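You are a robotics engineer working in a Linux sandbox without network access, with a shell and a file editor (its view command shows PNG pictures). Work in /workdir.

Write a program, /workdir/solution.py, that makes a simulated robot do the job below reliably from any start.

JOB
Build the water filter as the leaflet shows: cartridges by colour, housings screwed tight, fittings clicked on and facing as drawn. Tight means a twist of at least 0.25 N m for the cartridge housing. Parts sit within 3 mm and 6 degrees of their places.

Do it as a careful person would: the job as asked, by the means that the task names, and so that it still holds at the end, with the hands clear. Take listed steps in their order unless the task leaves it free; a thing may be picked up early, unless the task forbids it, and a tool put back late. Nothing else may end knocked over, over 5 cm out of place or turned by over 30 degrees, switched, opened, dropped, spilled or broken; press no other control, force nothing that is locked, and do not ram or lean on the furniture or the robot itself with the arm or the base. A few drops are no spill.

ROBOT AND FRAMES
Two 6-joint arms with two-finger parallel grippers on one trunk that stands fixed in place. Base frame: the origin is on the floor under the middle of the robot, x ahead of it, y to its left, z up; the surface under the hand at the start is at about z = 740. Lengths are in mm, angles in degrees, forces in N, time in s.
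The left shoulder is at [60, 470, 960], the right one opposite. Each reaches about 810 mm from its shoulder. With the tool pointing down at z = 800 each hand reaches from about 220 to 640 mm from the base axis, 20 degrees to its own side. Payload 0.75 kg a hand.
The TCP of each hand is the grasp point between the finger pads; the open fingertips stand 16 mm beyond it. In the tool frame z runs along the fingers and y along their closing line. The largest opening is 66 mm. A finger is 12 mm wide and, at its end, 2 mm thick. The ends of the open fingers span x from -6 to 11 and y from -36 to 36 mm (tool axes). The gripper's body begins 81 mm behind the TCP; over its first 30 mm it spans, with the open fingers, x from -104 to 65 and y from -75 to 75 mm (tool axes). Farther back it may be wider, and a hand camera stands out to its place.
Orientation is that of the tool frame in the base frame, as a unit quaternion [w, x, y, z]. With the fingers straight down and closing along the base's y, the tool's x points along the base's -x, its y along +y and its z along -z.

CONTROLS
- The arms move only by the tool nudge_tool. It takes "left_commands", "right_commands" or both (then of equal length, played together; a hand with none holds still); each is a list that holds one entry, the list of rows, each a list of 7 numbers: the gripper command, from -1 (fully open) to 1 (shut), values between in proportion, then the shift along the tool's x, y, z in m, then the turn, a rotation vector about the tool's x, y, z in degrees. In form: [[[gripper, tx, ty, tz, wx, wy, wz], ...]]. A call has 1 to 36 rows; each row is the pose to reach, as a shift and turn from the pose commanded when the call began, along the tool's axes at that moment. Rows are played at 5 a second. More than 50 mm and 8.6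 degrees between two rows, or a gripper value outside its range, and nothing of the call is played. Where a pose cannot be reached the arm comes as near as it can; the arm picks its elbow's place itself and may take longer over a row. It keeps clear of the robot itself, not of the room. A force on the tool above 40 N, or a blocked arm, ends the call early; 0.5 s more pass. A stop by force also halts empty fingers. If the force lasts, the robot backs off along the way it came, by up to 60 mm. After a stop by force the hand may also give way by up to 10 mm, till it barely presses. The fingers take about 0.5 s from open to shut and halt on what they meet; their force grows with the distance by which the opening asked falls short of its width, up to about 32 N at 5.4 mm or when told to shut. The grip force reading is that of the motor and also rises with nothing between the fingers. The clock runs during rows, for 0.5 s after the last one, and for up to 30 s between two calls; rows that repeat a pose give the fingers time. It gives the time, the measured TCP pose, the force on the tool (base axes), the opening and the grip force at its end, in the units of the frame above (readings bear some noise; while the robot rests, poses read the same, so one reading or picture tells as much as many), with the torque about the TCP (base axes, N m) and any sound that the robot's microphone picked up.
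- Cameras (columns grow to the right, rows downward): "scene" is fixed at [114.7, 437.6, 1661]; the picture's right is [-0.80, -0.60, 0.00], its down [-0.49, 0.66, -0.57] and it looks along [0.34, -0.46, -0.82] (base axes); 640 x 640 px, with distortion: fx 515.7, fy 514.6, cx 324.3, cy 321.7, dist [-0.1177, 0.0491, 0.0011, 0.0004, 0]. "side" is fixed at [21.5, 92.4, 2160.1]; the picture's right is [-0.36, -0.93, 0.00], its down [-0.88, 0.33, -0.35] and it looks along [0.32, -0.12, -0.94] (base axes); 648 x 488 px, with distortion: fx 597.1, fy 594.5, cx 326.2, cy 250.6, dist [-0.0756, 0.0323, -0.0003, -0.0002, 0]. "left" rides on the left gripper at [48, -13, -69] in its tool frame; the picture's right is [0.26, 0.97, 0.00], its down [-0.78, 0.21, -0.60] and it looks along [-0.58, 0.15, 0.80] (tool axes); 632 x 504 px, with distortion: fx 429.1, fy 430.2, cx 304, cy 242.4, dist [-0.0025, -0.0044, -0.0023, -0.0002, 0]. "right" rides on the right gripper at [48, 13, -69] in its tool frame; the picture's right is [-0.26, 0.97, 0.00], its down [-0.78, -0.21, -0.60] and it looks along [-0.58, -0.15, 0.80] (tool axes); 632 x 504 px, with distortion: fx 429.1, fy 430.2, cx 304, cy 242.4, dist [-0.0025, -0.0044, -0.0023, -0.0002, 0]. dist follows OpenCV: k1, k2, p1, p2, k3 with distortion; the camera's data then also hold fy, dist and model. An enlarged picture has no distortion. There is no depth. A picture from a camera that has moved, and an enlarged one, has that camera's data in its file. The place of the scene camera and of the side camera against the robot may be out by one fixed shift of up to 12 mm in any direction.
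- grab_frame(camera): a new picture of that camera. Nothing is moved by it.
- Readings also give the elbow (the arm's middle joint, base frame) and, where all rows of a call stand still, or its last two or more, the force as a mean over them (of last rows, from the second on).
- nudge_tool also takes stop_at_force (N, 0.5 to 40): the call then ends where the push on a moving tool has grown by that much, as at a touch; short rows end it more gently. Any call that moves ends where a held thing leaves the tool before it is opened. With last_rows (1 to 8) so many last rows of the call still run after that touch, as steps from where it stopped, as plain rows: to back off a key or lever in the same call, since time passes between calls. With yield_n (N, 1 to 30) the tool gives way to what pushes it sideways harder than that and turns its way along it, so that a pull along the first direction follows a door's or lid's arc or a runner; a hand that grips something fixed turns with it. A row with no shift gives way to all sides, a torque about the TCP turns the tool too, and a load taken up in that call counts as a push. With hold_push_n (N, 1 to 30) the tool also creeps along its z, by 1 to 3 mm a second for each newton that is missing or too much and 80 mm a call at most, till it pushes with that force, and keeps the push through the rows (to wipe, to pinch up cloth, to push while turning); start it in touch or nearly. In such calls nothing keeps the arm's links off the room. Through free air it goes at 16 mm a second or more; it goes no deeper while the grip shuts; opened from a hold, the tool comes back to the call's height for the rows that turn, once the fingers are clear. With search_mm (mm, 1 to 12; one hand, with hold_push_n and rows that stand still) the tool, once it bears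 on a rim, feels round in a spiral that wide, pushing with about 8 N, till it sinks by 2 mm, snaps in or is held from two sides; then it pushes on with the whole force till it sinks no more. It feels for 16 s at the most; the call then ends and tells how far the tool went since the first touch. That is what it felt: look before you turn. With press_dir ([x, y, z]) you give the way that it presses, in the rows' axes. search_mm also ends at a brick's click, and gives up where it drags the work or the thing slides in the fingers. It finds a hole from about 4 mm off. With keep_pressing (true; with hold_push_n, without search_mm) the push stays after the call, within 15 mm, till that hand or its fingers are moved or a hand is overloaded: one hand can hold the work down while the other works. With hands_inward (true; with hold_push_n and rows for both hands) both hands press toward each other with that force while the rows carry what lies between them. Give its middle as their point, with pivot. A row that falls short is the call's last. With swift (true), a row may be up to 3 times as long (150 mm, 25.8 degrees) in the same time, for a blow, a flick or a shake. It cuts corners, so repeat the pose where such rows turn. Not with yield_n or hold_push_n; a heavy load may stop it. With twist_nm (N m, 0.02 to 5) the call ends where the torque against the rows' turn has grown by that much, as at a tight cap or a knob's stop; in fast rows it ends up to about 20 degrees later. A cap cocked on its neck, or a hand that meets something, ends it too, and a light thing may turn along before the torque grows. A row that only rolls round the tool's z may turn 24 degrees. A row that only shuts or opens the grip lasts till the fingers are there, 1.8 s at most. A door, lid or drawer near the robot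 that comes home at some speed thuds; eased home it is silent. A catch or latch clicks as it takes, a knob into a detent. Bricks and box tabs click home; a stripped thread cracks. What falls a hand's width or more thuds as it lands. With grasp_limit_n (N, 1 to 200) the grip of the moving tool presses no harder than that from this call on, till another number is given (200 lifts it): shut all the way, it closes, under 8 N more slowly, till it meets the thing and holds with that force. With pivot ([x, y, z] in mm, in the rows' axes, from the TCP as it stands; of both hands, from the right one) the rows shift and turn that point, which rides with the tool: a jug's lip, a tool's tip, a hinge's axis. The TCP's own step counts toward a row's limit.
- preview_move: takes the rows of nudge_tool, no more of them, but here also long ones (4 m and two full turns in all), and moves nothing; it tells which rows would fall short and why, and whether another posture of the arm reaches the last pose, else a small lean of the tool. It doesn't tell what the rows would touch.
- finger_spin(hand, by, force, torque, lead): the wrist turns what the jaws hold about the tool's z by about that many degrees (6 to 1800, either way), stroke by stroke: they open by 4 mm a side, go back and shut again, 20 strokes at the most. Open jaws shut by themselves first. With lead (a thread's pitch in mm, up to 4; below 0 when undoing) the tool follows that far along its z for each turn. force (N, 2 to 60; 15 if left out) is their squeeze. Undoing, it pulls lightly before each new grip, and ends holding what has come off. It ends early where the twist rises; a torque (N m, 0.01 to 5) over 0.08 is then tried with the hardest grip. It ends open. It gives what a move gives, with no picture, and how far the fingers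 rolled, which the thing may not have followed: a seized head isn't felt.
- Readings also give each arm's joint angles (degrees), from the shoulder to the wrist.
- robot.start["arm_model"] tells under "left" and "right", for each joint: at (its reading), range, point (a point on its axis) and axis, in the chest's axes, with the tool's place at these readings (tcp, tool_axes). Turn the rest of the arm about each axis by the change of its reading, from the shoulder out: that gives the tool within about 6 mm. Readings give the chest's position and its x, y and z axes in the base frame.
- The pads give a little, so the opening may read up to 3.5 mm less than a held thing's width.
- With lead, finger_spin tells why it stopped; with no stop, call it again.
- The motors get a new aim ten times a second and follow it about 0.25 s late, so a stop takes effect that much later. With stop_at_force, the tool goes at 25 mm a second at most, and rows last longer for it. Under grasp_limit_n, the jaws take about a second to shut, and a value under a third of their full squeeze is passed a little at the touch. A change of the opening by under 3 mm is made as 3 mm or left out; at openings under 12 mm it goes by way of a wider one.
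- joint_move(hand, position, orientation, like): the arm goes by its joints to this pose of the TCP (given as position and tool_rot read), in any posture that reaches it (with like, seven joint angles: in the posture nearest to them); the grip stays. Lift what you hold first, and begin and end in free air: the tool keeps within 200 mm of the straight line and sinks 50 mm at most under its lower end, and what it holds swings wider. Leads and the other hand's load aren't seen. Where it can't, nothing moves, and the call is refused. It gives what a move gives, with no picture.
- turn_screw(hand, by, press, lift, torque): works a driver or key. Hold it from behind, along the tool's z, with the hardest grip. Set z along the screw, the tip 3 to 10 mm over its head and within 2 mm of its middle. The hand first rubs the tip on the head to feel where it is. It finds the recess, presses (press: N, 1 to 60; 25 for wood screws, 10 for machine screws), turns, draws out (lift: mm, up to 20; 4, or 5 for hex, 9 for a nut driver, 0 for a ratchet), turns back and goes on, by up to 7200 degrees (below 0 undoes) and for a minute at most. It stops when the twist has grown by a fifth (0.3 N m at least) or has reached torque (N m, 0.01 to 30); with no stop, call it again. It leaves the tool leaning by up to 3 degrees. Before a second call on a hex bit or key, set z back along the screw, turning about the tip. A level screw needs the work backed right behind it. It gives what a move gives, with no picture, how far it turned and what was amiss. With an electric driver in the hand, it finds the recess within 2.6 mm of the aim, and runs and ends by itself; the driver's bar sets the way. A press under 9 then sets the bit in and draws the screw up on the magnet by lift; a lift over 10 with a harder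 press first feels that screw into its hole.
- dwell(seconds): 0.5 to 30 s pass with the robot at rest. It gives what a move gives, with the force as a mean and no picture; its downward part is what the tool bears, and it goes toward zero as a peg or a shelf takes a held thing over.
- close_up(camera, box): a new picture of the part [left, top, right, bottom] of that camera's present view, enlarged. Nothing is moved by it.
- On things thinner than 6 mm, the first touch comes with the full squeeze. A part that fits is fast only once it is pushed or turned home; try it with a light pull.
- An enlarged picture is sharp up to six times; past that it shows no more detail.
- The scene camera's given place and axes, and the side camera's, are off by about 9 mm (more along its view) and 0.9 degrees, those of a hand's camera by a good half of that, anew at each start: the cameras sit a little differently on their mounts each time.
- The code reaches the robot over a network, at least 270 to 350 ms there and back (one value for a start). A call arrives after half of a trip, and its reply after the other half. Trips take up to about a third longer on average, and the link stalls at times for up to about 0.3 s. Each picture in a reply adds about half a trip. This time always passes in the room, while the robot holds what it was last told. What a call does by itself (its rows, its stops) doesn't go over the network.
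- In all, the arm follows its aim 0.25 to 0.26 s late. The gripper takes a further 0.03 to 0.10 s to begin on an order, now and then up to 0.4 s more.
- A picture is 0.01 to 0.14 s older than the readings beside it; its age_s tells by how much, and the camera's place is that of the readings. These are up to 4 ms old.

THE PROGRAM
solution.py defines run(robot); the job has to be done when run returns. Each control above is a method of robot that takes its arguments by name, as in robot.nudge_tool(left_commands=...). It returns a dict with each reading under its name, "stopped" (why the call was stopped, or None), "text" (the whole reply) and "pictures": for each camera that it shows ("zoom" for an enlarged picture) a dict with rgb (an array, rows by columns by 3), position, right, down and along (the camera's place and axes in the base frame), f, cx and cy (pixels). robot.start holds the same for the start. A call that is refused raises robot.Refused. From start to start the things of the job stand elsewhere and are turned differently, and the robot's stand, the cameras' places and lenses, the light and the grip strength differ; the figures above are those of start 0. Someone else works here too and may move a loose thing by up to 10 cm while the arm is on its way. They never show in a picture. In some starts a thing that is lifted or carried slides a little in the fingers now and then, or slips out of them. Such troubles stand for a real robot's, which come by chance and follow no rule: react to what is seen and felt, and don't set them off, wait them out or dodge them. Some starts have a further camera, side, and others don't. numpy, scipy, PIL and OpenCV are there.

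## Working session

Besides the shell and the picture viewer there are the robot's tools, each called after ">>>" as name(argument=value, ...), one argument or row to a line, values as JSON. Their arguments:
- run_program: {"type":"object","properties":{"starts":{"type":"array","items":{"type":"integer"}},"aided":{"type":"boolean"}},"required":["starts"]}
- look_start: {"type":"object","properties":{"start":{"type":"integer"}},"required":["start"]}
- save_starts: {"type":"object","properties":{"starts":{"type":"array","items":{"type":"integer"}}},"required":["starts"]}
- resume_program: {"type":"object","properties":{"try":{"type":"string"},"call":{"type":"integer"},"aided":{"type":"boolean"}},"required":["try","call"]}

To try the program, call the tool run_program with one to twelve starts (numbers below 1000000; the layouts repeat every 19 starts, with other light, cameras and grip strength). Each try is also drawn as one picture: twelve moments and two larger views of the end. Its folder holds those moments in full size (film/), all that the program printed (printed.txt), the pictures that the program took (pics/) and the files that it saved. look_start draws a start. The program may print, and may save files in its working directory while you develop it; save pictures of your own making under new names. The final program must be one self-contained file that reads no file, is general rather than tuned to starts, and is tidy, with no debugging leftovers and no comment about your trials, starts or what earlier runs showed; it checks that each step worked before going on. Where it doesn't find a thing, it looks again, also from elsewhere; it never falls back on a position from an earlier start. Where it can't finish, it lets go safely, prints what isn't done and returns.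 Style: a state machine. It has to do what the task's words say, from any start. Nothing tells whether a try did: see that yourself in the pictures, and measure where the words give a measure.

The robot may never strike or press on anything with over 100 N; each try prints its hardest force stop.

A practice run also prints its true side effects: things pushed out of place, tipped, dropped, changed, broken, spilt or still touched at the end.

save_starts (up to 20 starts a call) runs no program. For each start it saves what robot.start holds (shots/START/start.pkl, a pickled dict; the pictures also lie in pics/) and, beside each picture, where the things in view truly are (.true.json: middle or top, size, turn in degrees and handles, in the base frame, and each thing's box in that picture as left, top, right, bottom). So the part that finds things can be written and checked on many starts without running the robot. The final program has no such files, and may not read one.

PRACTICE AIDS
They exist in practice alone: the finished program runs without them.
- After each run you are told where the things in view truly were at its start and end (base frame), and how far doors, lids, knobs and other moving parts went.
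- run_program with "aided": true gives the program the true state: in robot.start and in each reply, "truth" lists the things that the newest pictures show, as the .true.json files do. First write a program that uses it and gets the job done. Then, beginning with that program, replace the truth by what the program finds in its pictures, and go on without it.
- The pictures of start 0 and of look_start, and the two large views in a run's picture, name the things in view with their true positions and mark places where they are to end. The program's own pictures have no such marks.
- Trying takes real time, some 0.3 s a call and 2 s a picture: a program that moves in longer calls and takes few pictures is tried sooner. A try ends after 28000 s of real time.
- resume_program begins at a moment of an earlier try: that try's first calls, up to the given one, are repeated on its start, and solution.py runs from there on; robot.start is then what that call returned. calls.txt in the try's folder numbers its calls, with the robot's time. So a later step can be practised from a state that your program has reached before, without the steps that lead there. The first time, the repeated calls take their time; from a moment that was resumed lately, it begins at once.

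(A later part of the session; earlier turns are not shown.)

>>> run_program(
  starts=[19,21,22,23,24,25,26,27,28,29,30,31],
  aided=true,
)

```text
start 19: the program ran to its end; ended at 9 s after 13 calls; force stops 0; side effects: none; picture: runs/007_start19/film.png
truly, at the start (base frame, mm): water filter base middle [476.0, -105.0, 770.0], turned -91.0 degrees; housing seal middle [561.0, 290.0, 766.0], turned -90.0 degrees; sediment cartridge middle [367.0, -6.0, 782.0], turned -4.0 degrees; cartridge plug middle [367.0, 388.0, 750.0], turned 34.0 degrees; housing seal middle [561.0, 222.0, 766.0], turned -90.0 degrees; carbon cartridge middle [280.0, -57.0, 782.0], turned 133.0 degrees; cartridge plug middle [602.0, -50.0, 750.0], turned 104.0 degrees; housing seal middle [560.0, 154.0, 766.0], turned -90.0 degrees; resin cartridge middle [385.0, 201.0, 782.0], turned 116.0 degrees; cartridge plug middle [602.0, 26.0, 750.0], turned 173.0 degrees; inlet strainer middle [632.0, 155.0, 748.0], turned 127.0 degrees; chrome collar middle [351.0, -156.0, 744.0], turned 79.0 degrees; chrome collar middle [752.0, -374.0, 744.0], turned -45.0 degrees; cartridge housing middle [559.0, -374.0, 796.0], turned -98.0 degrees; cartridge housing middle [573.0, -541.0, 768.0], turned -63.0 degrees; cartridge housing middle [444.0, -333.0, 768.0], turned 60.0 degrees
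truly, at the end (base frame, mm): water filter base middle [476.0, -105.0, 770.0], turned -91.0 degrees; housing seal middle [561.0, 290.0, 766.0], turned -90.0 degrees; sediment cartridge middle [367.0, -6.0, 782.0], turned -4.0 degrees; cartridge plug middle [367.0, 388.0, 750.0], turned 34.0 degrees; housing seal middle [561.0, 222.0, 766.0], turned -90.0 degrees; carbon cartridge middle [280.0, -57.0, 782.0], turned 133.0 degrees; cartridge plug middle [602.0, -50.0, 750.0], turned 104.0 degrees; housing seal middle [560.0, 154.0, 766.0], turned -90.0 degrees; resin cartridge middle [385.0, 201.0, 782.0], turned 116.0 degrees; cartridge plug middle [602.0, 26.0, 750.0], turned 173.0 degrees; inlet strainer middle [632.0, 155.0, 748.0], turned 127.0 degrees; chrome collar middle [351.0, -156.0, 744.0], turned 79.0 degrees; chrome collar middle [752.0, -374.0, 744.0], turned -45.0 degrees; cartridge housing middle [559.0, -374.0, 796.0], turned -98.0 degrees; cartridge housing middle [573.0, -541.0, 768.0], turned -63.0 degrees; cartridge housing middle [444.0, -333.0, 768.0], turned 60.0 degrees

start 21: the program ran to its end; ended at 10 s after 12 calls; force stops 0; side effects: none; picture: runs/007_start21/film.png
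truly, at the start (base frame, mm): water filter base middle [540.0, 0.0, 770.0], turned -90.0 degrees; housing seal middle [589.0, 420.0, 766.0], turned -70.0 degrees; sediment cartridge middle [448.0, 234.0, 782.0], turned 110.0 degrees; cartridge plug middle [350.0, 323.0, 750.0], turned 119.0 degrees; housing seal middle [612.0, 356.0, 766.0], turned -70.0 degrees; carbon cartridge middle [336.0, 160.0, 782.0], turned 112.0 degrees; cartridge plug middle [420.0, 437.0, 750.0], turned 4.0 degrees; housing seal middle [635.0, 292.0, 766.0], turned -70.0 degrees; resin cartridge middle [330.0, 401.0, 782.0], turned 151.0 degrees; cartridge plug middle [387.0, 104.0, 750.0], turned 102.0 degrees; inlet strainer middle [415.0, 306.0, 751.0], turned -17.0 degrees; chrome collar middle [323.0, -59.0, 744.0], turned -80.0 degrees; chrome collar middle [415.0, -89.0, 744.0], turned 157.0 degrees; cartridge housing middle [603.0, -257.0, 768.0], turned 78.0 degrees; cartridge housing middle [654.0, -423.0, 768.0], turned -179.0 degrees; cartridge housing middle [501.0, -231.0, 768.0], turned -11.0 degrees
truly, at the end (base frame, mm): water filter base middle [540.0, 0.0, 770.0], turned -90.0 degrees; housing seal middle [589.0, 420.0, 766.0], turned -70.0 degrees; sediment cartridge middle [448.0, 234.0, 782.0], turned 110.0 degrees; cartridge plug middle [350.0, 323.0, 750.0], turned 119.0 degrees; housing seal middle [612.0, 356.0, 766.0], turned -70.0 degrees; carbon cartridge middle [336.0, 160.0, 782.0], turned 112.0 degrees; cartridge plug middle [420.0, 437.0, 750.0], turned 4.0 degrees; housing seal middle [635.0, 292.0, 766.0], turned -70.0 degrees; resin cartridge middle [330.0, 401.0, 782.0], turned 151.0 degrees; cartridge plug middle [387.0, 104.0, 750.0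], turned 102.0 degrees; inlet strainer middle [415.0, 306.0, 751.0], turned -17.0 degrees; chrome collar middle [323.0, -59.0, 744.0], turned -80.0 degrees; chrome collar middle [415.0, -89.0, 744.0], turned 157.0 degrees; cartridge housing middle [603.0, -257.0, 768.0], turned 78.0 degrees; cartridge housing middle [654.0, -423.0, 768.0], turned -179.0 degrees; cartridge housing middle [501.0, -231.0, 768.0], turned -11.0 degrees

start 22: the program ran to its end; ended at 9 s after 12 calls; force stops 0; side effects: none; picture: runs/007_start22/film.png
truly, at the start (base frame, mm): water filter base middle [540.0, 50.0, 770.0], turned -90.0 degrees; housing seal middle [564.0, 426.0, 766.0], turned -92.0 degrees; sediment cartridge middle [386.0, 279.0, 782.0], turned -96.0 degrees; cartridge plug middle [633.0, 529.0, 750.0], turned 112.0 degrees; housing seal middle [562.0, 358.0, 766.0], turned -92.0 degrees; carbon cartridge middle [380.0, 121.0, 782.0], turned -83.0 degrees; cartridge plug middle [323.0, 395.0, 750.0], turned 0.0 degrees; housing seal middle [560.0, 290.0, 766.0], turned -92.0 degrees; resin cartridge middle [423.0, 350.0, 782.0], turned -30.0 degrees; cartridge plug middle [437.0, 188.0, 750.0], turned 31.0 degrees; inlet strainer middle [416.0, 451.0, 751.0], turned -6.0 degrees; chrome collar middle [315.0, -30.0, 744.0], turned 30.0 degrees; chrome collar middle [346.0, -254.0, 744.0], turned 80.0 degrees; cartridge housing middle [671.0, -147.0, 768.0], turned -76.0 degrees; cartridge housing middle [675.0, -307.0, 768.0], turned 157.0 degrees; cartridge housing middle [520.0, -209.0, 768.0], turned -35.0 degrees
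truly, at the end (base frame, mm): water filter base middle [540.0, 50.0, 770.0], turned -90.0 degrees; housing seal middle [564.0, 426.0, 766.0], turned -92.0 degrees; sediment cartridge middle [386.0, 279.0, 782.0], turned -96.0 degrees; cartridge plug middle [633.0, 529.0, 750.0], turned 112.0 degrees; housing seal middle [562.0, 358.0, 766.0], turned -92.0 degrees; carbon cartridge middle [380.0, 121.0, 782.0], turned -83.0 degrees; cartridge plug middle [323.0, 395.0, 750.0], turned 0.0 degrees; housing seal middle [560.0, 290.0, 766.0], turned -92.0 degrees; resin cartridge middle [423.0, 350.0, 782.0], turned -30.0 degrees; cartridge plug middle [437.0, 188.0, 750.0], turned 31.0 degrees; inlet strainer middle [416.0, 451.0, 751.0], turned -6.0 degrees; chrome collar middle [315.0, -30.0, 744.0], turned 30.0 degrees; chrome collar middle [346.0, -254.0, 744.0], turned 80.0 degrees; cartridge housing middle [671.0, -147.0, 768.0], turned -76.0 degrees; cartridge housing middle [675.0, -307.0, 768.0], turned 157.0 degrees; cartridge housing middle [520.0, -209.0, 768.0], turned -35.0 degrees

start 23: the program ran to its end; ended at 9 s after 12 calls; force stops 0; side effects: none; picture: runs/007_start23/film.png
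truly, at the start (base frame, mm): water filter base middle [490.0, -200.0, 770.0], turned -90.0 degrees; housing seal middle [521.0, 242.0, 766.0], turned -90.0 degrees; sediment cartridge middle [298.0, 69.0, 782.0], turned 114.0 degrees; cartridge plug middle [601.0, 107.0, 750.0], turned -84.0 degrees; housing seal middle [521.0, 174.0, 766.0], turned -90.0 degrees; carbon cartridge middle [315.0, -26.0, 782.0], turned -178.0 degrees; cartridge plug middle [371.0, 220.0, 750.0], turned 22.0 degrees; housing seal middle [521.0, 106.0, 766.0], turned -90.0 degrees; resin cartridge middle [369.0, 92.0, 782.0], turned -80.0 degrees; cartridge plug middle [347.0, 145.0, 750.0], turned 102.0 degrees; inlet strainer middle [637.0, 21.0, 751.0], turned 43.0 degrees; chrome collar middle [433.0, -644.0, 744.0], turned -147.0 degrees; chrome collar middle [587.0, -279.0, 744.0], turned 170.0 degrees; cartridge housing middle [648.0, -446.0, 768.0], turned 76.0 degrees; cartridge housing middle [668.0, -546.0, 768.0], turned -152.0 degrees; cartridge housing middle [463.0, -435.0, 796.0], turned -71.0 degrees
truly, at the end (base frame, mm): water filter base middle [490.0, -200.0, 770.0], turned -90.0 degrees; housing seal middle [521.0, 242.0, 766.0], turned -90.0 degrees; sediment cartridge middle [298.0, 69.0, 782.0], turned 114.0 degrees; cartridge plug middle [601.0, 107.0, 750.0], turned -84.0 degrees; housing seal middle [521.0, 174.0, 766.0], turned -90.0 degrees; carbon cartridge middle [315.0, -26.0, 782.0], turned -178.0 degrees; cartridge plug middle [371.0, 220.0, 750.0], turned 22.0 degrees; housing seal middle [521.0, 106.0, 766.0], turned -90.0 degrees; resin cartridge middle [369.0, 92.0, 782.0], turned -80.0 degrees; cartridge plug middle [347.0, 145.0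, 750.0], turned 102.0 degrees; inlet strainer middle [637.0, 21.0, 751.0], turned 43.0 degrees; chrome collar middle [433.0, -644.0, 744.0], turned -147.0 degrees; chrome collar middle [587.0, -279.0, 744.0], turned 170.0 degrees; cartridge housing middle [648.0, -446.0, 768.0], turned 76.0 degrees; cartridge housing middle [668.0, -546.0, 768.0], turned -152.0 degrees; cartridge housing middle [463.0, -435.0, 796.0], turned -71.0 degrees

start 24: the program ran to its end; ended at 10 s after 13 calls; force stops 0; side effects: none; picture: runs/007_start24/film.png
truly, at the start (base frame, mm): water filter base middle [583.0, -162.0, 770.0], turned 90.0 degrees; housing seal middle [593.0, 283.0, 766.0], turned -75.0 degrees; sediment cartridge middle [320.0, 103.0, 782.0], turned 86.0 degrees; cartridge plug middle [316.0, 166.0, 750.0], turned 147.0 degrees; housing seal middle [611.0, 218.0, 766.0], turned -75.0 degrees; carbon cartridge middle [423.0, 27.0, 782.0], turned -97.0 degrees; cartridge plug middle [414.0, 210.0, 750.0], turned 96.0 degrees; housing seal middle [628.0, 152.0, 766.0], turned -75.0 degrees; resin cartridge middle [302.0, 232.0, 782.0], turned 177.0 degrees; cartridge plug middle [488.0, -103.0, 750.0], turned 169.0 degrees; inlet strainer middle [426.0, -97.0, 751.0], turned -122.0 degrees; chrome collar middle [478.0, -261.0, 744.0], turned 57.0 degrees; chrome collar middle [361.0, -176.0, 744.0], turned -149.0 degrees; cartridge housing middle [691.0, -410.0, 796.0], turned -88.0 degrees; cartridge housing middle [662.0, -534.0, 768.0], turned -150.0 degrees; cartridge housing middle [596.0, -430.0, 796.0], turned -87.0 degrees
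truly, at the end (base frame, mm): water filter base middle [583.0, -162.0, 770.0], turned 90.0 degrees; housing seal middle [593.0, 283.0, 766.0], turned -75.0 degrees; sediment cartridge middle [320.0, 103.0, 782.0], turned 86.0 degrees; cartridge plug middle [316.0, 166.0, 750.0], turned 147.0 degrees; housing seal middle [611.0, 218.0, 766.0], turned -75.0 degrees; carbon cartridge middle [423.0, 27.0, 782.0], turned -97.0 degrees; cartridge plug middle [414.0, 210.0, 750.0], turned 96.0 degrees; housing seal middle [628.0, 152.0, 766.0], turned -75.0 degrees; resin cartridge middle [302.0, 232.0, 782.0], turned 177.0 degrees; cartridge plug middle [488.0, -103.0, 750.0], turned 169.0 degrees; inlet strainer middle [426.0, -97.0, 751.0], turned -122.0 degrees; chrome collar middle [478.0, -261.0, 744.0], turned 57.0 degrees; chrome collar middle [361.0, -176.0, 744.0], turned -149.0 degrees; cartridge housing middle [691.0, -410.0, 796.0], turned -88.0 degrees; cartridge housing middle [662.0, -534.0, 768.0], turned -150.0 degrees; cartridge housing middle [596.0, -430.0, 796.0], turned -87.0 degrees

start 25: the program ran to its end; ended at 10 s after 12 calls; force stops 0; side effects: none; picture: runs/007_start25/film.png
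truly, at the start (base frame, mm): water filter base middle [484.0, -99.0, 770.0], turned -90.0 degrees; housing seal middle [550.0, 308.0, 766.0], turned -95.0 degrees; sediment cartridge middle [353.0, 206.0, 782.0], turned 94.0 degrees; cartridge plug middle [337.0, 133.0, 750.0], turned 45.0 degrees; housing seal middle [544.0, 240.0, 766.0], turned -95.0 degrees; carbon cartridge middle [363.0, 71.0, 782.0], turned -160.0 degrees; cartridge plug middle [647.0, 249.0, 750.0], turned -17.0 degrees; housing seal middle [538.0, 172.0, 766.0], turned -95.0 degrees; resin cartridge middle [356.0, 278.0, 782.0], turned 144.0 degrees; cartridge plug middle [290.0, 101.0, 750.0], turned -64.0 degrees; inlet strainer middle [289.0, 6.0, 751.0], turned -154.0 degrees; chrome collar middle [593.0, -207.0, 744.0], turned 110.0 degrees; chrome collar middle [264.0, -154.0, 744.0], turned -46.0 degrees; cartridge housing middle [595.0, -316.0, 796.0], turned -67.0 degrees; cartridge housing middle [629.0, -432.0, 768.0], turned 162.0 degrees; cartridge housing middle [473.0, -345.0, 796.0], turned -92.0 degrees
truly, at the end (base frame, mm): water filter base middle [484.0, -99.0, 770.0], turned -90.0 degrees; housing seal middle [550.0, 308.0, 766.0], turned -95.0 degrees; sediment cartridge middle [353.0, 206.0, 782.0], turned 94.0 degrees; cartridge plug middle [337.0, 133.0, 750.0], turned 45.0 degrees; housing seal middle [544.0, 240.0, 766.0], turned -95.0 degrees; carbon cartridge middle [363.0, 71.0, 782.0], turned -160.0 degrees; cartridge plug middle [647.0, 249.0, 750.0], turned -17.0 degrees; housing seal middle [538.0, 172.0, 766.0], turned -95.0 degrees; resin cartridge middle [356.0, 278.0, 782.0], turned 144.0 degrees; cartridge plug middle [290.0, 101.0, 750.0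], turned -64.0 degrees; inlet strainer middle [289.0, 6.0, 751.0], turned -154.0 degrees; chrome collar middle [593.0, -207.0, 744.0], turned 110.0 degrees; chrome collar middle [264.0, -154.0, 744.0], turned -46.0 degrees; cartridge housing middle [595.0, -316.0, 796.0], turned -67.0 degrees; cartridge housing middle [629.0, -432.0, 768.0], turned 162.0 degrees; cartridge housing middle [473.0, -345.0, 796.0], turned -92.0 degrees

start 26: the program ran to its end; ended at 11 s after 12 calls; force stops 0; side effects: none; picture: runs/007_start26/film.png
truly, at the start (base frame, mm): water filter base middle [490.0, -200.0, 770.0], turned -90.0 degrees; housing seal middle [525.0, 243.0, 766.0], turned -84.0 degrees; sediment cartridge middle [271.0, 18.0, 782.0], turned -65.0 degrees; cartridge plug middle [302.0, 131.0, 750.0], turned -137.0 degrees; housing seal middle [532.0, 175.0, 766.0], turned -84.0 degrees; carbon cartridge middle [343.0, -26.0, 782.0], turned 10.0 degrees; cartridge plug middle [308.0, 78.0, 750.0], turned -137.0 degrees; housing seal middle [540.0, 108.0, 766.0], turned -84.0 degrees; resin cartridge middle [390.0, 51.0, 782.0], turned 155.0 degrees; cartridge plug middle [349.0, 192.0, 750.0], turned -136.0 degrees; inlet strainer middle [391.0, -18.0, 751.0], turned 99.0 degrees; chrome collar middle [378.0, -265.0, 744.0], turned -69.0 degrees; chrome collar middle [387.0, -189.0, 744.0], turned 39.0 degrees; cartridge housing middle [668.0, -453.0, 768.0], turned -110.0 degrees; cartridge housing middle [470.0, -647.0, 768.0], turned 123.0 degrees; cartridge housing middle [445.0, -448.0, 768.0], turned -176.0 degrees
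truly, at the end (base frame, mm): water filter base middle [490.0, -200.0, 770.0], turned -90.0 degrees; housing seal middle [525.0, 243.0, 766.0], turned -84.0 degrees; sediment cartridge middle [271.0, 18.0, 782.0], turned -65.0 degrees; cartridge plug middle [302.0, 131.0, 750.0], turned -137.0 degrees; housing seal middle [532.0, 175.0, 766.0], turned -84.0 degrees; carbon cartridge middle [343.0, -26.0, 782.0], turned 10.0 degrees; cartridge plug middle [308.0, 78.0, 750.0], turned -137.0 degrees; housing seal middle [540.0, 108.0, 766.0], turned -84.0 degrees; resin cartridge middle [390.0, 51.0, 782.0], turned 155.0 degrees; cartridge plug middle [349.0, 192.0, 750.0], turned -136.0 degrees; inlet strainer middle [391.0, -18.0, 751.0], turned 99.0 degrees; chrome collar middle [378.0, -265.0, 744.0], turned -69.0 degrees; chrome collar middle [387.0, -189.0, 744.0], turned 39.0 degrees; cartridge housing middle [668.0, -453.0, 768.0], turned -110.0 degrees; cartridge housing middle [470.0, -647.0, 768.0], turned 123.0 degrees; cartridge housing middle [445.0, -448.0, 768.0], turned -176.0 degrees

start 27: the program ran to its end; ended at 8 s after 11 calls; force stops 0; side effects: none; picture: runs/007_start27/film.png
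truly, at the start (base frame, mm): water filter base middle [490.0, 0.0, 770.0], turned -90.0 degrees; housing seal middle [530.0, 400.0, 766.0], turned -87.0 degrees; sediment cartridge middle [283.0, 218.0, 782.0], turned -47.0 degrees; cartridge plug middle [505.0, 475.0, 750.0], turned 99.0 degrees; housing seal middle [533.0, 332.0, 766.0], turned -87.0 degrees; carbon cartridge middle [365.0, 133.0, 782.0], turned 51.0 degrees; cartridge plug middle [359.0, 455.0, 750.0], turned 101.0 degrees; housing seal middle [536.0, 264.0, 766.0], turned -87.0 degrees; resin cartridge middle [392.0, 315.0, 782.0], turned -94.0 degrees; cartridge plug middle [732.0, 392.0, 750.0], turned -20.0 degrees; inlet strainer middle [308.0, 48.0, 751.0], turned 114.0 degrees; chrome collar middle [359.0, 62.0, 744.0], turned 94.0 degrees; chrome collar middle [356.0, -435.0, 744.0], turned -122.0 degrees; cartridge housing middle [564.0, -252.0, 768.0], turned -19.0 degrees; cartridge housing middle [583.0, -399.0, 768.0], turned 106.0 degrees; cartridge housing middle [390.0, -226.0, 796.0], turned -90.0 degrees
truly, at the end (base frame, mm): water filter base middle [490.0, 0.0, 770.0], turned -90.0 degrees; housing seal middle [530.0, 400.0, 766.0], turned -87.0 degrees; sediment cartridge middle [283.0, 218.0, 782.0], turned -47.0 degrees; cartridge plug middle [505.0, 475.0, 750.0], turned 99.0 degrees; housing seal middle [533.0, 332.0, 766.0], turned -87.0 degrees; carbon cartridge middle [365.0, 133.0, 782.0], turned 51.0 degrees; cartridge plug middle [359.0, 455.0, 750.0], turned 101.0 degrees; housing seal middle [536.0, 264.0, 766.0], turned -87.0 degrees; resin cartridge middle [392.0, 315.0, 782.0], turned -94.0 degrees; cartridge plug middle [732.0, 392.0, 750.0],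 turned -20.0 degrees; inlet strainer middle [308.0, 48.0, 751.0], turned 114.0 degrees; chrome collar middle [359.0, 62.0, 744.0], turned 94.0 degrees; chrome collar middle [356.0, -435.0, 744.0], turned -122.0 degrees; cartridge housing middle [564.0, -252.0, 768.0], turned -19.0 degrees; cartridge housing middle [583.0, -399.0, 768.0], turned 106.0 degrees; cartridge housing middle [390.0, -226.0, 796.0], turned -90.0 degrees

start 28: the program ran to its end; ended at 10 s after 12 calls; force stops 0; side effects: none; picture: runs/007_start28/film.png
truly, at the start (base frame, mm): water filter base middle [517.0, -49.0, 770.0], turned -91.0 degrees; housing seal middle [636.0, 367.0, 766.0], turned -104.0 degrees; sediment cartridge middle [333.0, 172.0, 782.0], turned -174.0 degrees; cartridge plug middle [387.0, 141.0, 750.0], turned -124.0 degrees; housing seal middle [619.0, 301.0, 766.0], turned -104.0 degrees; carbon cartridge middle [320.0, -19.0, 782.0], turned -68.0 degrees; cartridge plug middle [613.0, 79.0, 750.0], turned 140.0 degrees; housing seal middle [603.0, 235.0, 766.0], turned -104.0 degrees; resin cartridge middle [449.0, 176.0, 782.0], turned 42.0 degrees; cartridge plug middle [309.0, 77.0, 750.0], turned -149.0 degrees; inlet strainer middle [347.0, 249.0, 751.0], turned -30.0 degrees; chrome collar middle [380.0, -505.0, 744.0], turned 165.0 degrees; chrome collar middle [515.0, -287.0, 744.0], turned -109.0 degrees; cartridge housing middle [641.0, -205.0, 796.0], turned -94.0 degrees; cartridge housing middle [749.0, -331.0, 768.0], turned -50.0 degrees; cartridge housing middle [398.0, -189.0, 796.0], turned -75.0 degrees
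truly, at the end (base frame, mm): water filter base middle [517.0, -49.0, 770.0], turned -91.0 degrees; housing seal middle [636.0, 367.0, 766.0], turned -104.0 degrees; sediment cartridge middle [333.0, 172.0, 782.0], turned -174.0 degrees; cartridge plug middle [387.0, 141.0, 750.0], turned -124.0 degrees; housing seal middle [619.0, 301.0, 766.0], turned -104.0 degrees; carbon cartridge middle [320.0, -19.0, 782.0], turned -68.0 degrees; cartridge plug middle [613.0, 79.0, 750.0], turned 140.0 degrees; housing seal middle [603.0, 235.0, 766.0], turned -104.0 degrees; resin cartridge middle [449.0, 176.0, 782.0], turned 42.0 degrees; cartridge plug middle [309.0, 77.0, 750.0], turned -149.0 degrees; inlet strainer middle [347.0, 249.0, 751.0], turned -30.0 degrees; chrome collar middle [380.0, -505.0, 744.0], turned 165.0 degrees; chrome collar middle [515.0, -287.0, 744.0], turned -109.0 degrees; cartridge housing middle [641.0, -205.0, 796.0], turned -94.0 degrees; cartridge housing middle [749.0, -331.0, 768.0], turned -50.0 degrees; cartridge housing middle [398.0, -189.0, 796.0], turned -75.0 degrees

start 29: the program ran to its end; ended at 9 s after 12 calls; force stops 0; side effects: none; picture: runs/007_start29/film.png
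truly, at the start (base frame, mm): water filter base middle [490.0, -100.0, 770.0], turned -90.0 degrees; housing seal middle [537.0, 284.0, 766.0], turned -91.0 degrees; sediment cartridge middle [275.0, 135.0, 782.0], turned 70.0 degrees; cartridge plug middle [403.0, 90.0, 750.0], turned -173.0 degrees; housing seal middle [535.0, 216.0, 766.0], turned -91.0 degrees; carbon cartridge middle [289.0, -100.0, 782.0], turned -153.0 degrees; cartridge plug middle [370.0, 145.0, 750.0], turned 96.0 degrees; housing seal middle [534.0, 148.0, 766.0], turned -91.0 degrees; resin cartridge middle [371.0, 223.0, 782.0], turned 123.0 degrees; cartridge plug middle [633.0, 111.0, 750.0], turned 58.0 degrees; inlet strainer middle [282.0, 226.0, 751.0], turned 84.0 degrees; chrome collar middle [571.0, -491.0, 744.0], turned 82.0 degrees; chrome collar middle [363.0, -81.0, 744.0], turned -179.0 degrees; cartridge housing middle [590.0, -364.0, 768.0], turned -113.0 degrees; cartridge housing middle [655.0, -506.0, 768.0], turned -67.0 degrees; cartridge housing middle [362.0, -256.0, 796.0], turned -113.0 degrees
truly, at the end (base frame, mm): water filter base middle [490.0, -100.0, 770.0], turned -90.0 degrees; housing seal middle [537.0, 284.0, 766.0], turned -91.0 degrees; sediment cartridge middle [275.0, 135.0, 782.0], turned 70.0 degrees; cartridge plug middle [403.0, 90.0, 750.0], turned -173.0 degrees; housing seal middle [535.0, 216.0, 766.0], turned -91.0 degrees; carbon cartridge middle [289.0, -100.0, 782.0], turned -153.0 degrees; cartridge plug middle [370.0, 145.0, 750.0], turned 96.0 degrees; housing seal middle [534.0, 148.0, 766.0], turned -91.0 degrees; resin cartridge middle [371.0, 223.0, 782.0], turned 123.0 degrees; cartridge plug middle [633.0, 111.0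, 750.0], turned 58.0 degrees; inlet strainer middle [282.0, 226.0, 751.0], turned 84.0 degrees; chrome collar middle [571.0, -491.0, 744.0], turned 82.0 degrees; chrome collar middle [363.0, -81.0, 744.0], turned -179.0 degrees; cartridge housing middle [590.0, -364.0, 768.0], turned -113.0 degrees; cartridge housing middle [655.0, -506.0, 768.0], turned -67.0 degrees; cartridge housing middle [362.0, -256.0, 796.0], turned -113.0 degrees

start 30: the program ran to its end; ended at 9 s after 12 calls; force stops 0; side effects: none; picture: runs/007_start30/film.png
truly, at the start (base frame, mm): water filter base middle [490.0, 0.0, 770.0], turned -90.0 degrees; housing seal middle [576.0, 376.0, 766.0], turned -94.0 degrees; sediment cartridge middle [389.0, 243.0, 782.0], turned -84.0 degrees; cartridge plug middle [376.0, 332.0, 750.0], turned 167.0 degrees; housing seal middle [571.0, 308.0, 766.0], turned -94.0 degrees; carbon cartridge middle [311.0, 99.0, 782.0], turned -122.0 degrees; cartridge plug middle [273.0, 332.0, 750.0], turned -148.0 degrees; housing seal middle [565.0, 241.0, 766.0], turned -94.0 degrees; resin cartridge middle [396.0, 404.0, 782.0], turned -54.0 degrees; cartridge plug middle [606.0, 74.0, 750.0], turned -138.0 degrees; inlet strainer middle [622.0, 164.0, 751.0], turned 171.0 degrees; chrome collar middle [488.0, -404.0, 744.0], turned -82.0 degrees; chrome collar middle [697.0, -427.0, 744.0], turned 115.0 degrees; cartridge housing middle [619.0, -208.0, 768.0], turned 65.0 degrees; cartridge housing middle [676.0, -318.0, 768.0], turned 6.0 degrees; cartridge housing middle [387.0, -243.0, 796.0], turned -84.0 degrees
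truly, at the end (base frame, mm): water filter base middle [490.0, 0.0, 770.0], turned -90.0 degrees; housing seal middle [576.0, 376.0, 766.0], turned -94.0 degrees; sediment cartridge middle [389.0, 243.0, 782.0], turned -84.0 degrees; cartridge plug middle [376.0, 332.0, 750.0], turned 167.0 degrees; housing seal middle [571.0, 308.0, 766.0], turned -94.0 degrees; carbon cartridge middle [311.0, 99.0, 782.0], turned -122.0 degrees; cartridge plug middle [273.0, 332.0, 750.0], turned -148.0 degrees; housing seal middle [565.0, 241.0, 766.0], turned -94.0 degrees; resin cartridge middle [396.0, 404.0, 782.0], turned -54.0 degrees; cartridge plug middle [606.0, 74.0, 750.0], turned -138.0 degrees; inlet strainer middle [622.0, 164.0, 751.0], turned 171.0 degrees; chrome collar middle [488.0, -404.0, 744.0], turned -82.0 degrees; chrome collar middle [697.0, -427.0, 744.0], turned 115.0 degrees; cartridge housing middle [619.0, -208.0, 768.0], turned 65.0 degrees; cartridge housing middle [676.0, -318.0, 768.0], turned 6.0 degrees; cartridge housing middle [387.0, -243.0, 796.0], turned -84.0 degrees

start 31: the program ran to its end; ended at 10 s after 13 calls; force stops 0; side effects: none; picture: runs/007_start31/film.png
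truly, at the start (base frame, mm): water filter base middle [525.0, -140.0, 770.0], turned -92.0 degrees; housing seal middle [593.0, 281.0, 766.0], turned -68.0 degrees; sediment cartridge middle [385.0, -7.0, 782.0], turned 132.0 degrees; cartridge plug middle [378.0, 273.0, 750.0], turned -104.0 degrees; housing seal middle [619.0, 218.0, 766.0], turned -68.0 degrees; carbon cartridge middle [419.0, -105.0, 782.0], turned 127.0 degrees; cartridge plug middle [672.0, -133.0, 750.0], turned -96.0 degrees; housing seal middle [644.0, 155.0, 766.0], turned -68.0 degrees; resin cartridge middle [363.0, 147.0, 782.0], turned 144.0 degrees; cartridge plug middle [363.0, 213.0, 750.0], turned -112.0 degrees; inlet strainer middle [626.0, -98.0, 751.0], turned 162.0 degrees; chrome collar middle [344.0, -425.0, 744.0], turned 10.0 degrees; chrome collar middle [644.0, -266.0, 744.0], turned -30.0 degrees; cartridge housing middle [697.0, -450.0, 768.0], turned -26.0 degrees; cartridge housing middle [735.0, -556.0, 768.0], turned -9.0 degrees; cartridge housing middle [483.0, -388.0, 796.0], turned -65.0 degrees
truly, at the end (base frame, mm): water filter base middle [525.0, -140.0, 770.0], turned -92.0 degrees; housing seal middle [593.0, 281.0, 766.0], turned -68.0 degrees; sediment cartridge middle [385.0, -7.0, 782.0], turned 132.0 degrees; cartridge plug middle [378.0, 273.0, 750.0], turned -104.0 degrees; housing seal middle [619.0, 218.0, 766.0], turned -68.0 degrees; carbon cartridge middle [419.0, -105.0, 782.0], turned 127.0 degrees; cartridge plug middle [672.0, -133.0, 750.0], turned -96.0 degrees; housing seal middle [644.0, 155.0, 766.0], turned -68.0 degrees; resin cartridge middle [363.0, 147.0, 782.0], turned 144.0 degrees; cartridge plug middle [363.0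, 213.0, 750.0], turned -112.0 degrees; inlet strainer middle [626.0, -98.0, 751.0], turned 162.0 degrees; chrome collar middle [344.0, -425.0, 744.0], turned 10.0 degrees; chrome collar middle [644.0, -266.0, 744.0], turned -30.0 degrees; cartridge housing middle [697.0, -450.0, 768.0], turned -26.0 degrees; cartridge housing middle [735.0, -556.0, 768.0], turned -9.0 degrees; cartridge housing middle [483.0, -388.0, 796.0], turned -65.0 degrees
```

```bash
cd /workdir; ls -l --time-style=full-iso runs | tail -12 | cut -c 40-
```

```text
7 06:29:59.560290325 +0000 007_start19
7 06:29:58.468290285 +0000 007_start21
7 06:29:34.908289424 +0000 007_start22
7 06:29:59.780290333 +0000 007_start23
7 06:29:36.316289476 +0000 007_start24
7 06:29:49.996289976 +0000 007_start25
7 06:29:36.100289468 +0000 007_start26
7 06:29:47.844289897 +0000 007_start27
7 06:29:58.476290285 +0000 007_start28
7 06:29:48.380289916 +0000 007_start29
7 06:29:35.564289448 +0000 007_start30
7 06:29:49.944289974 +0000 007_start31
```

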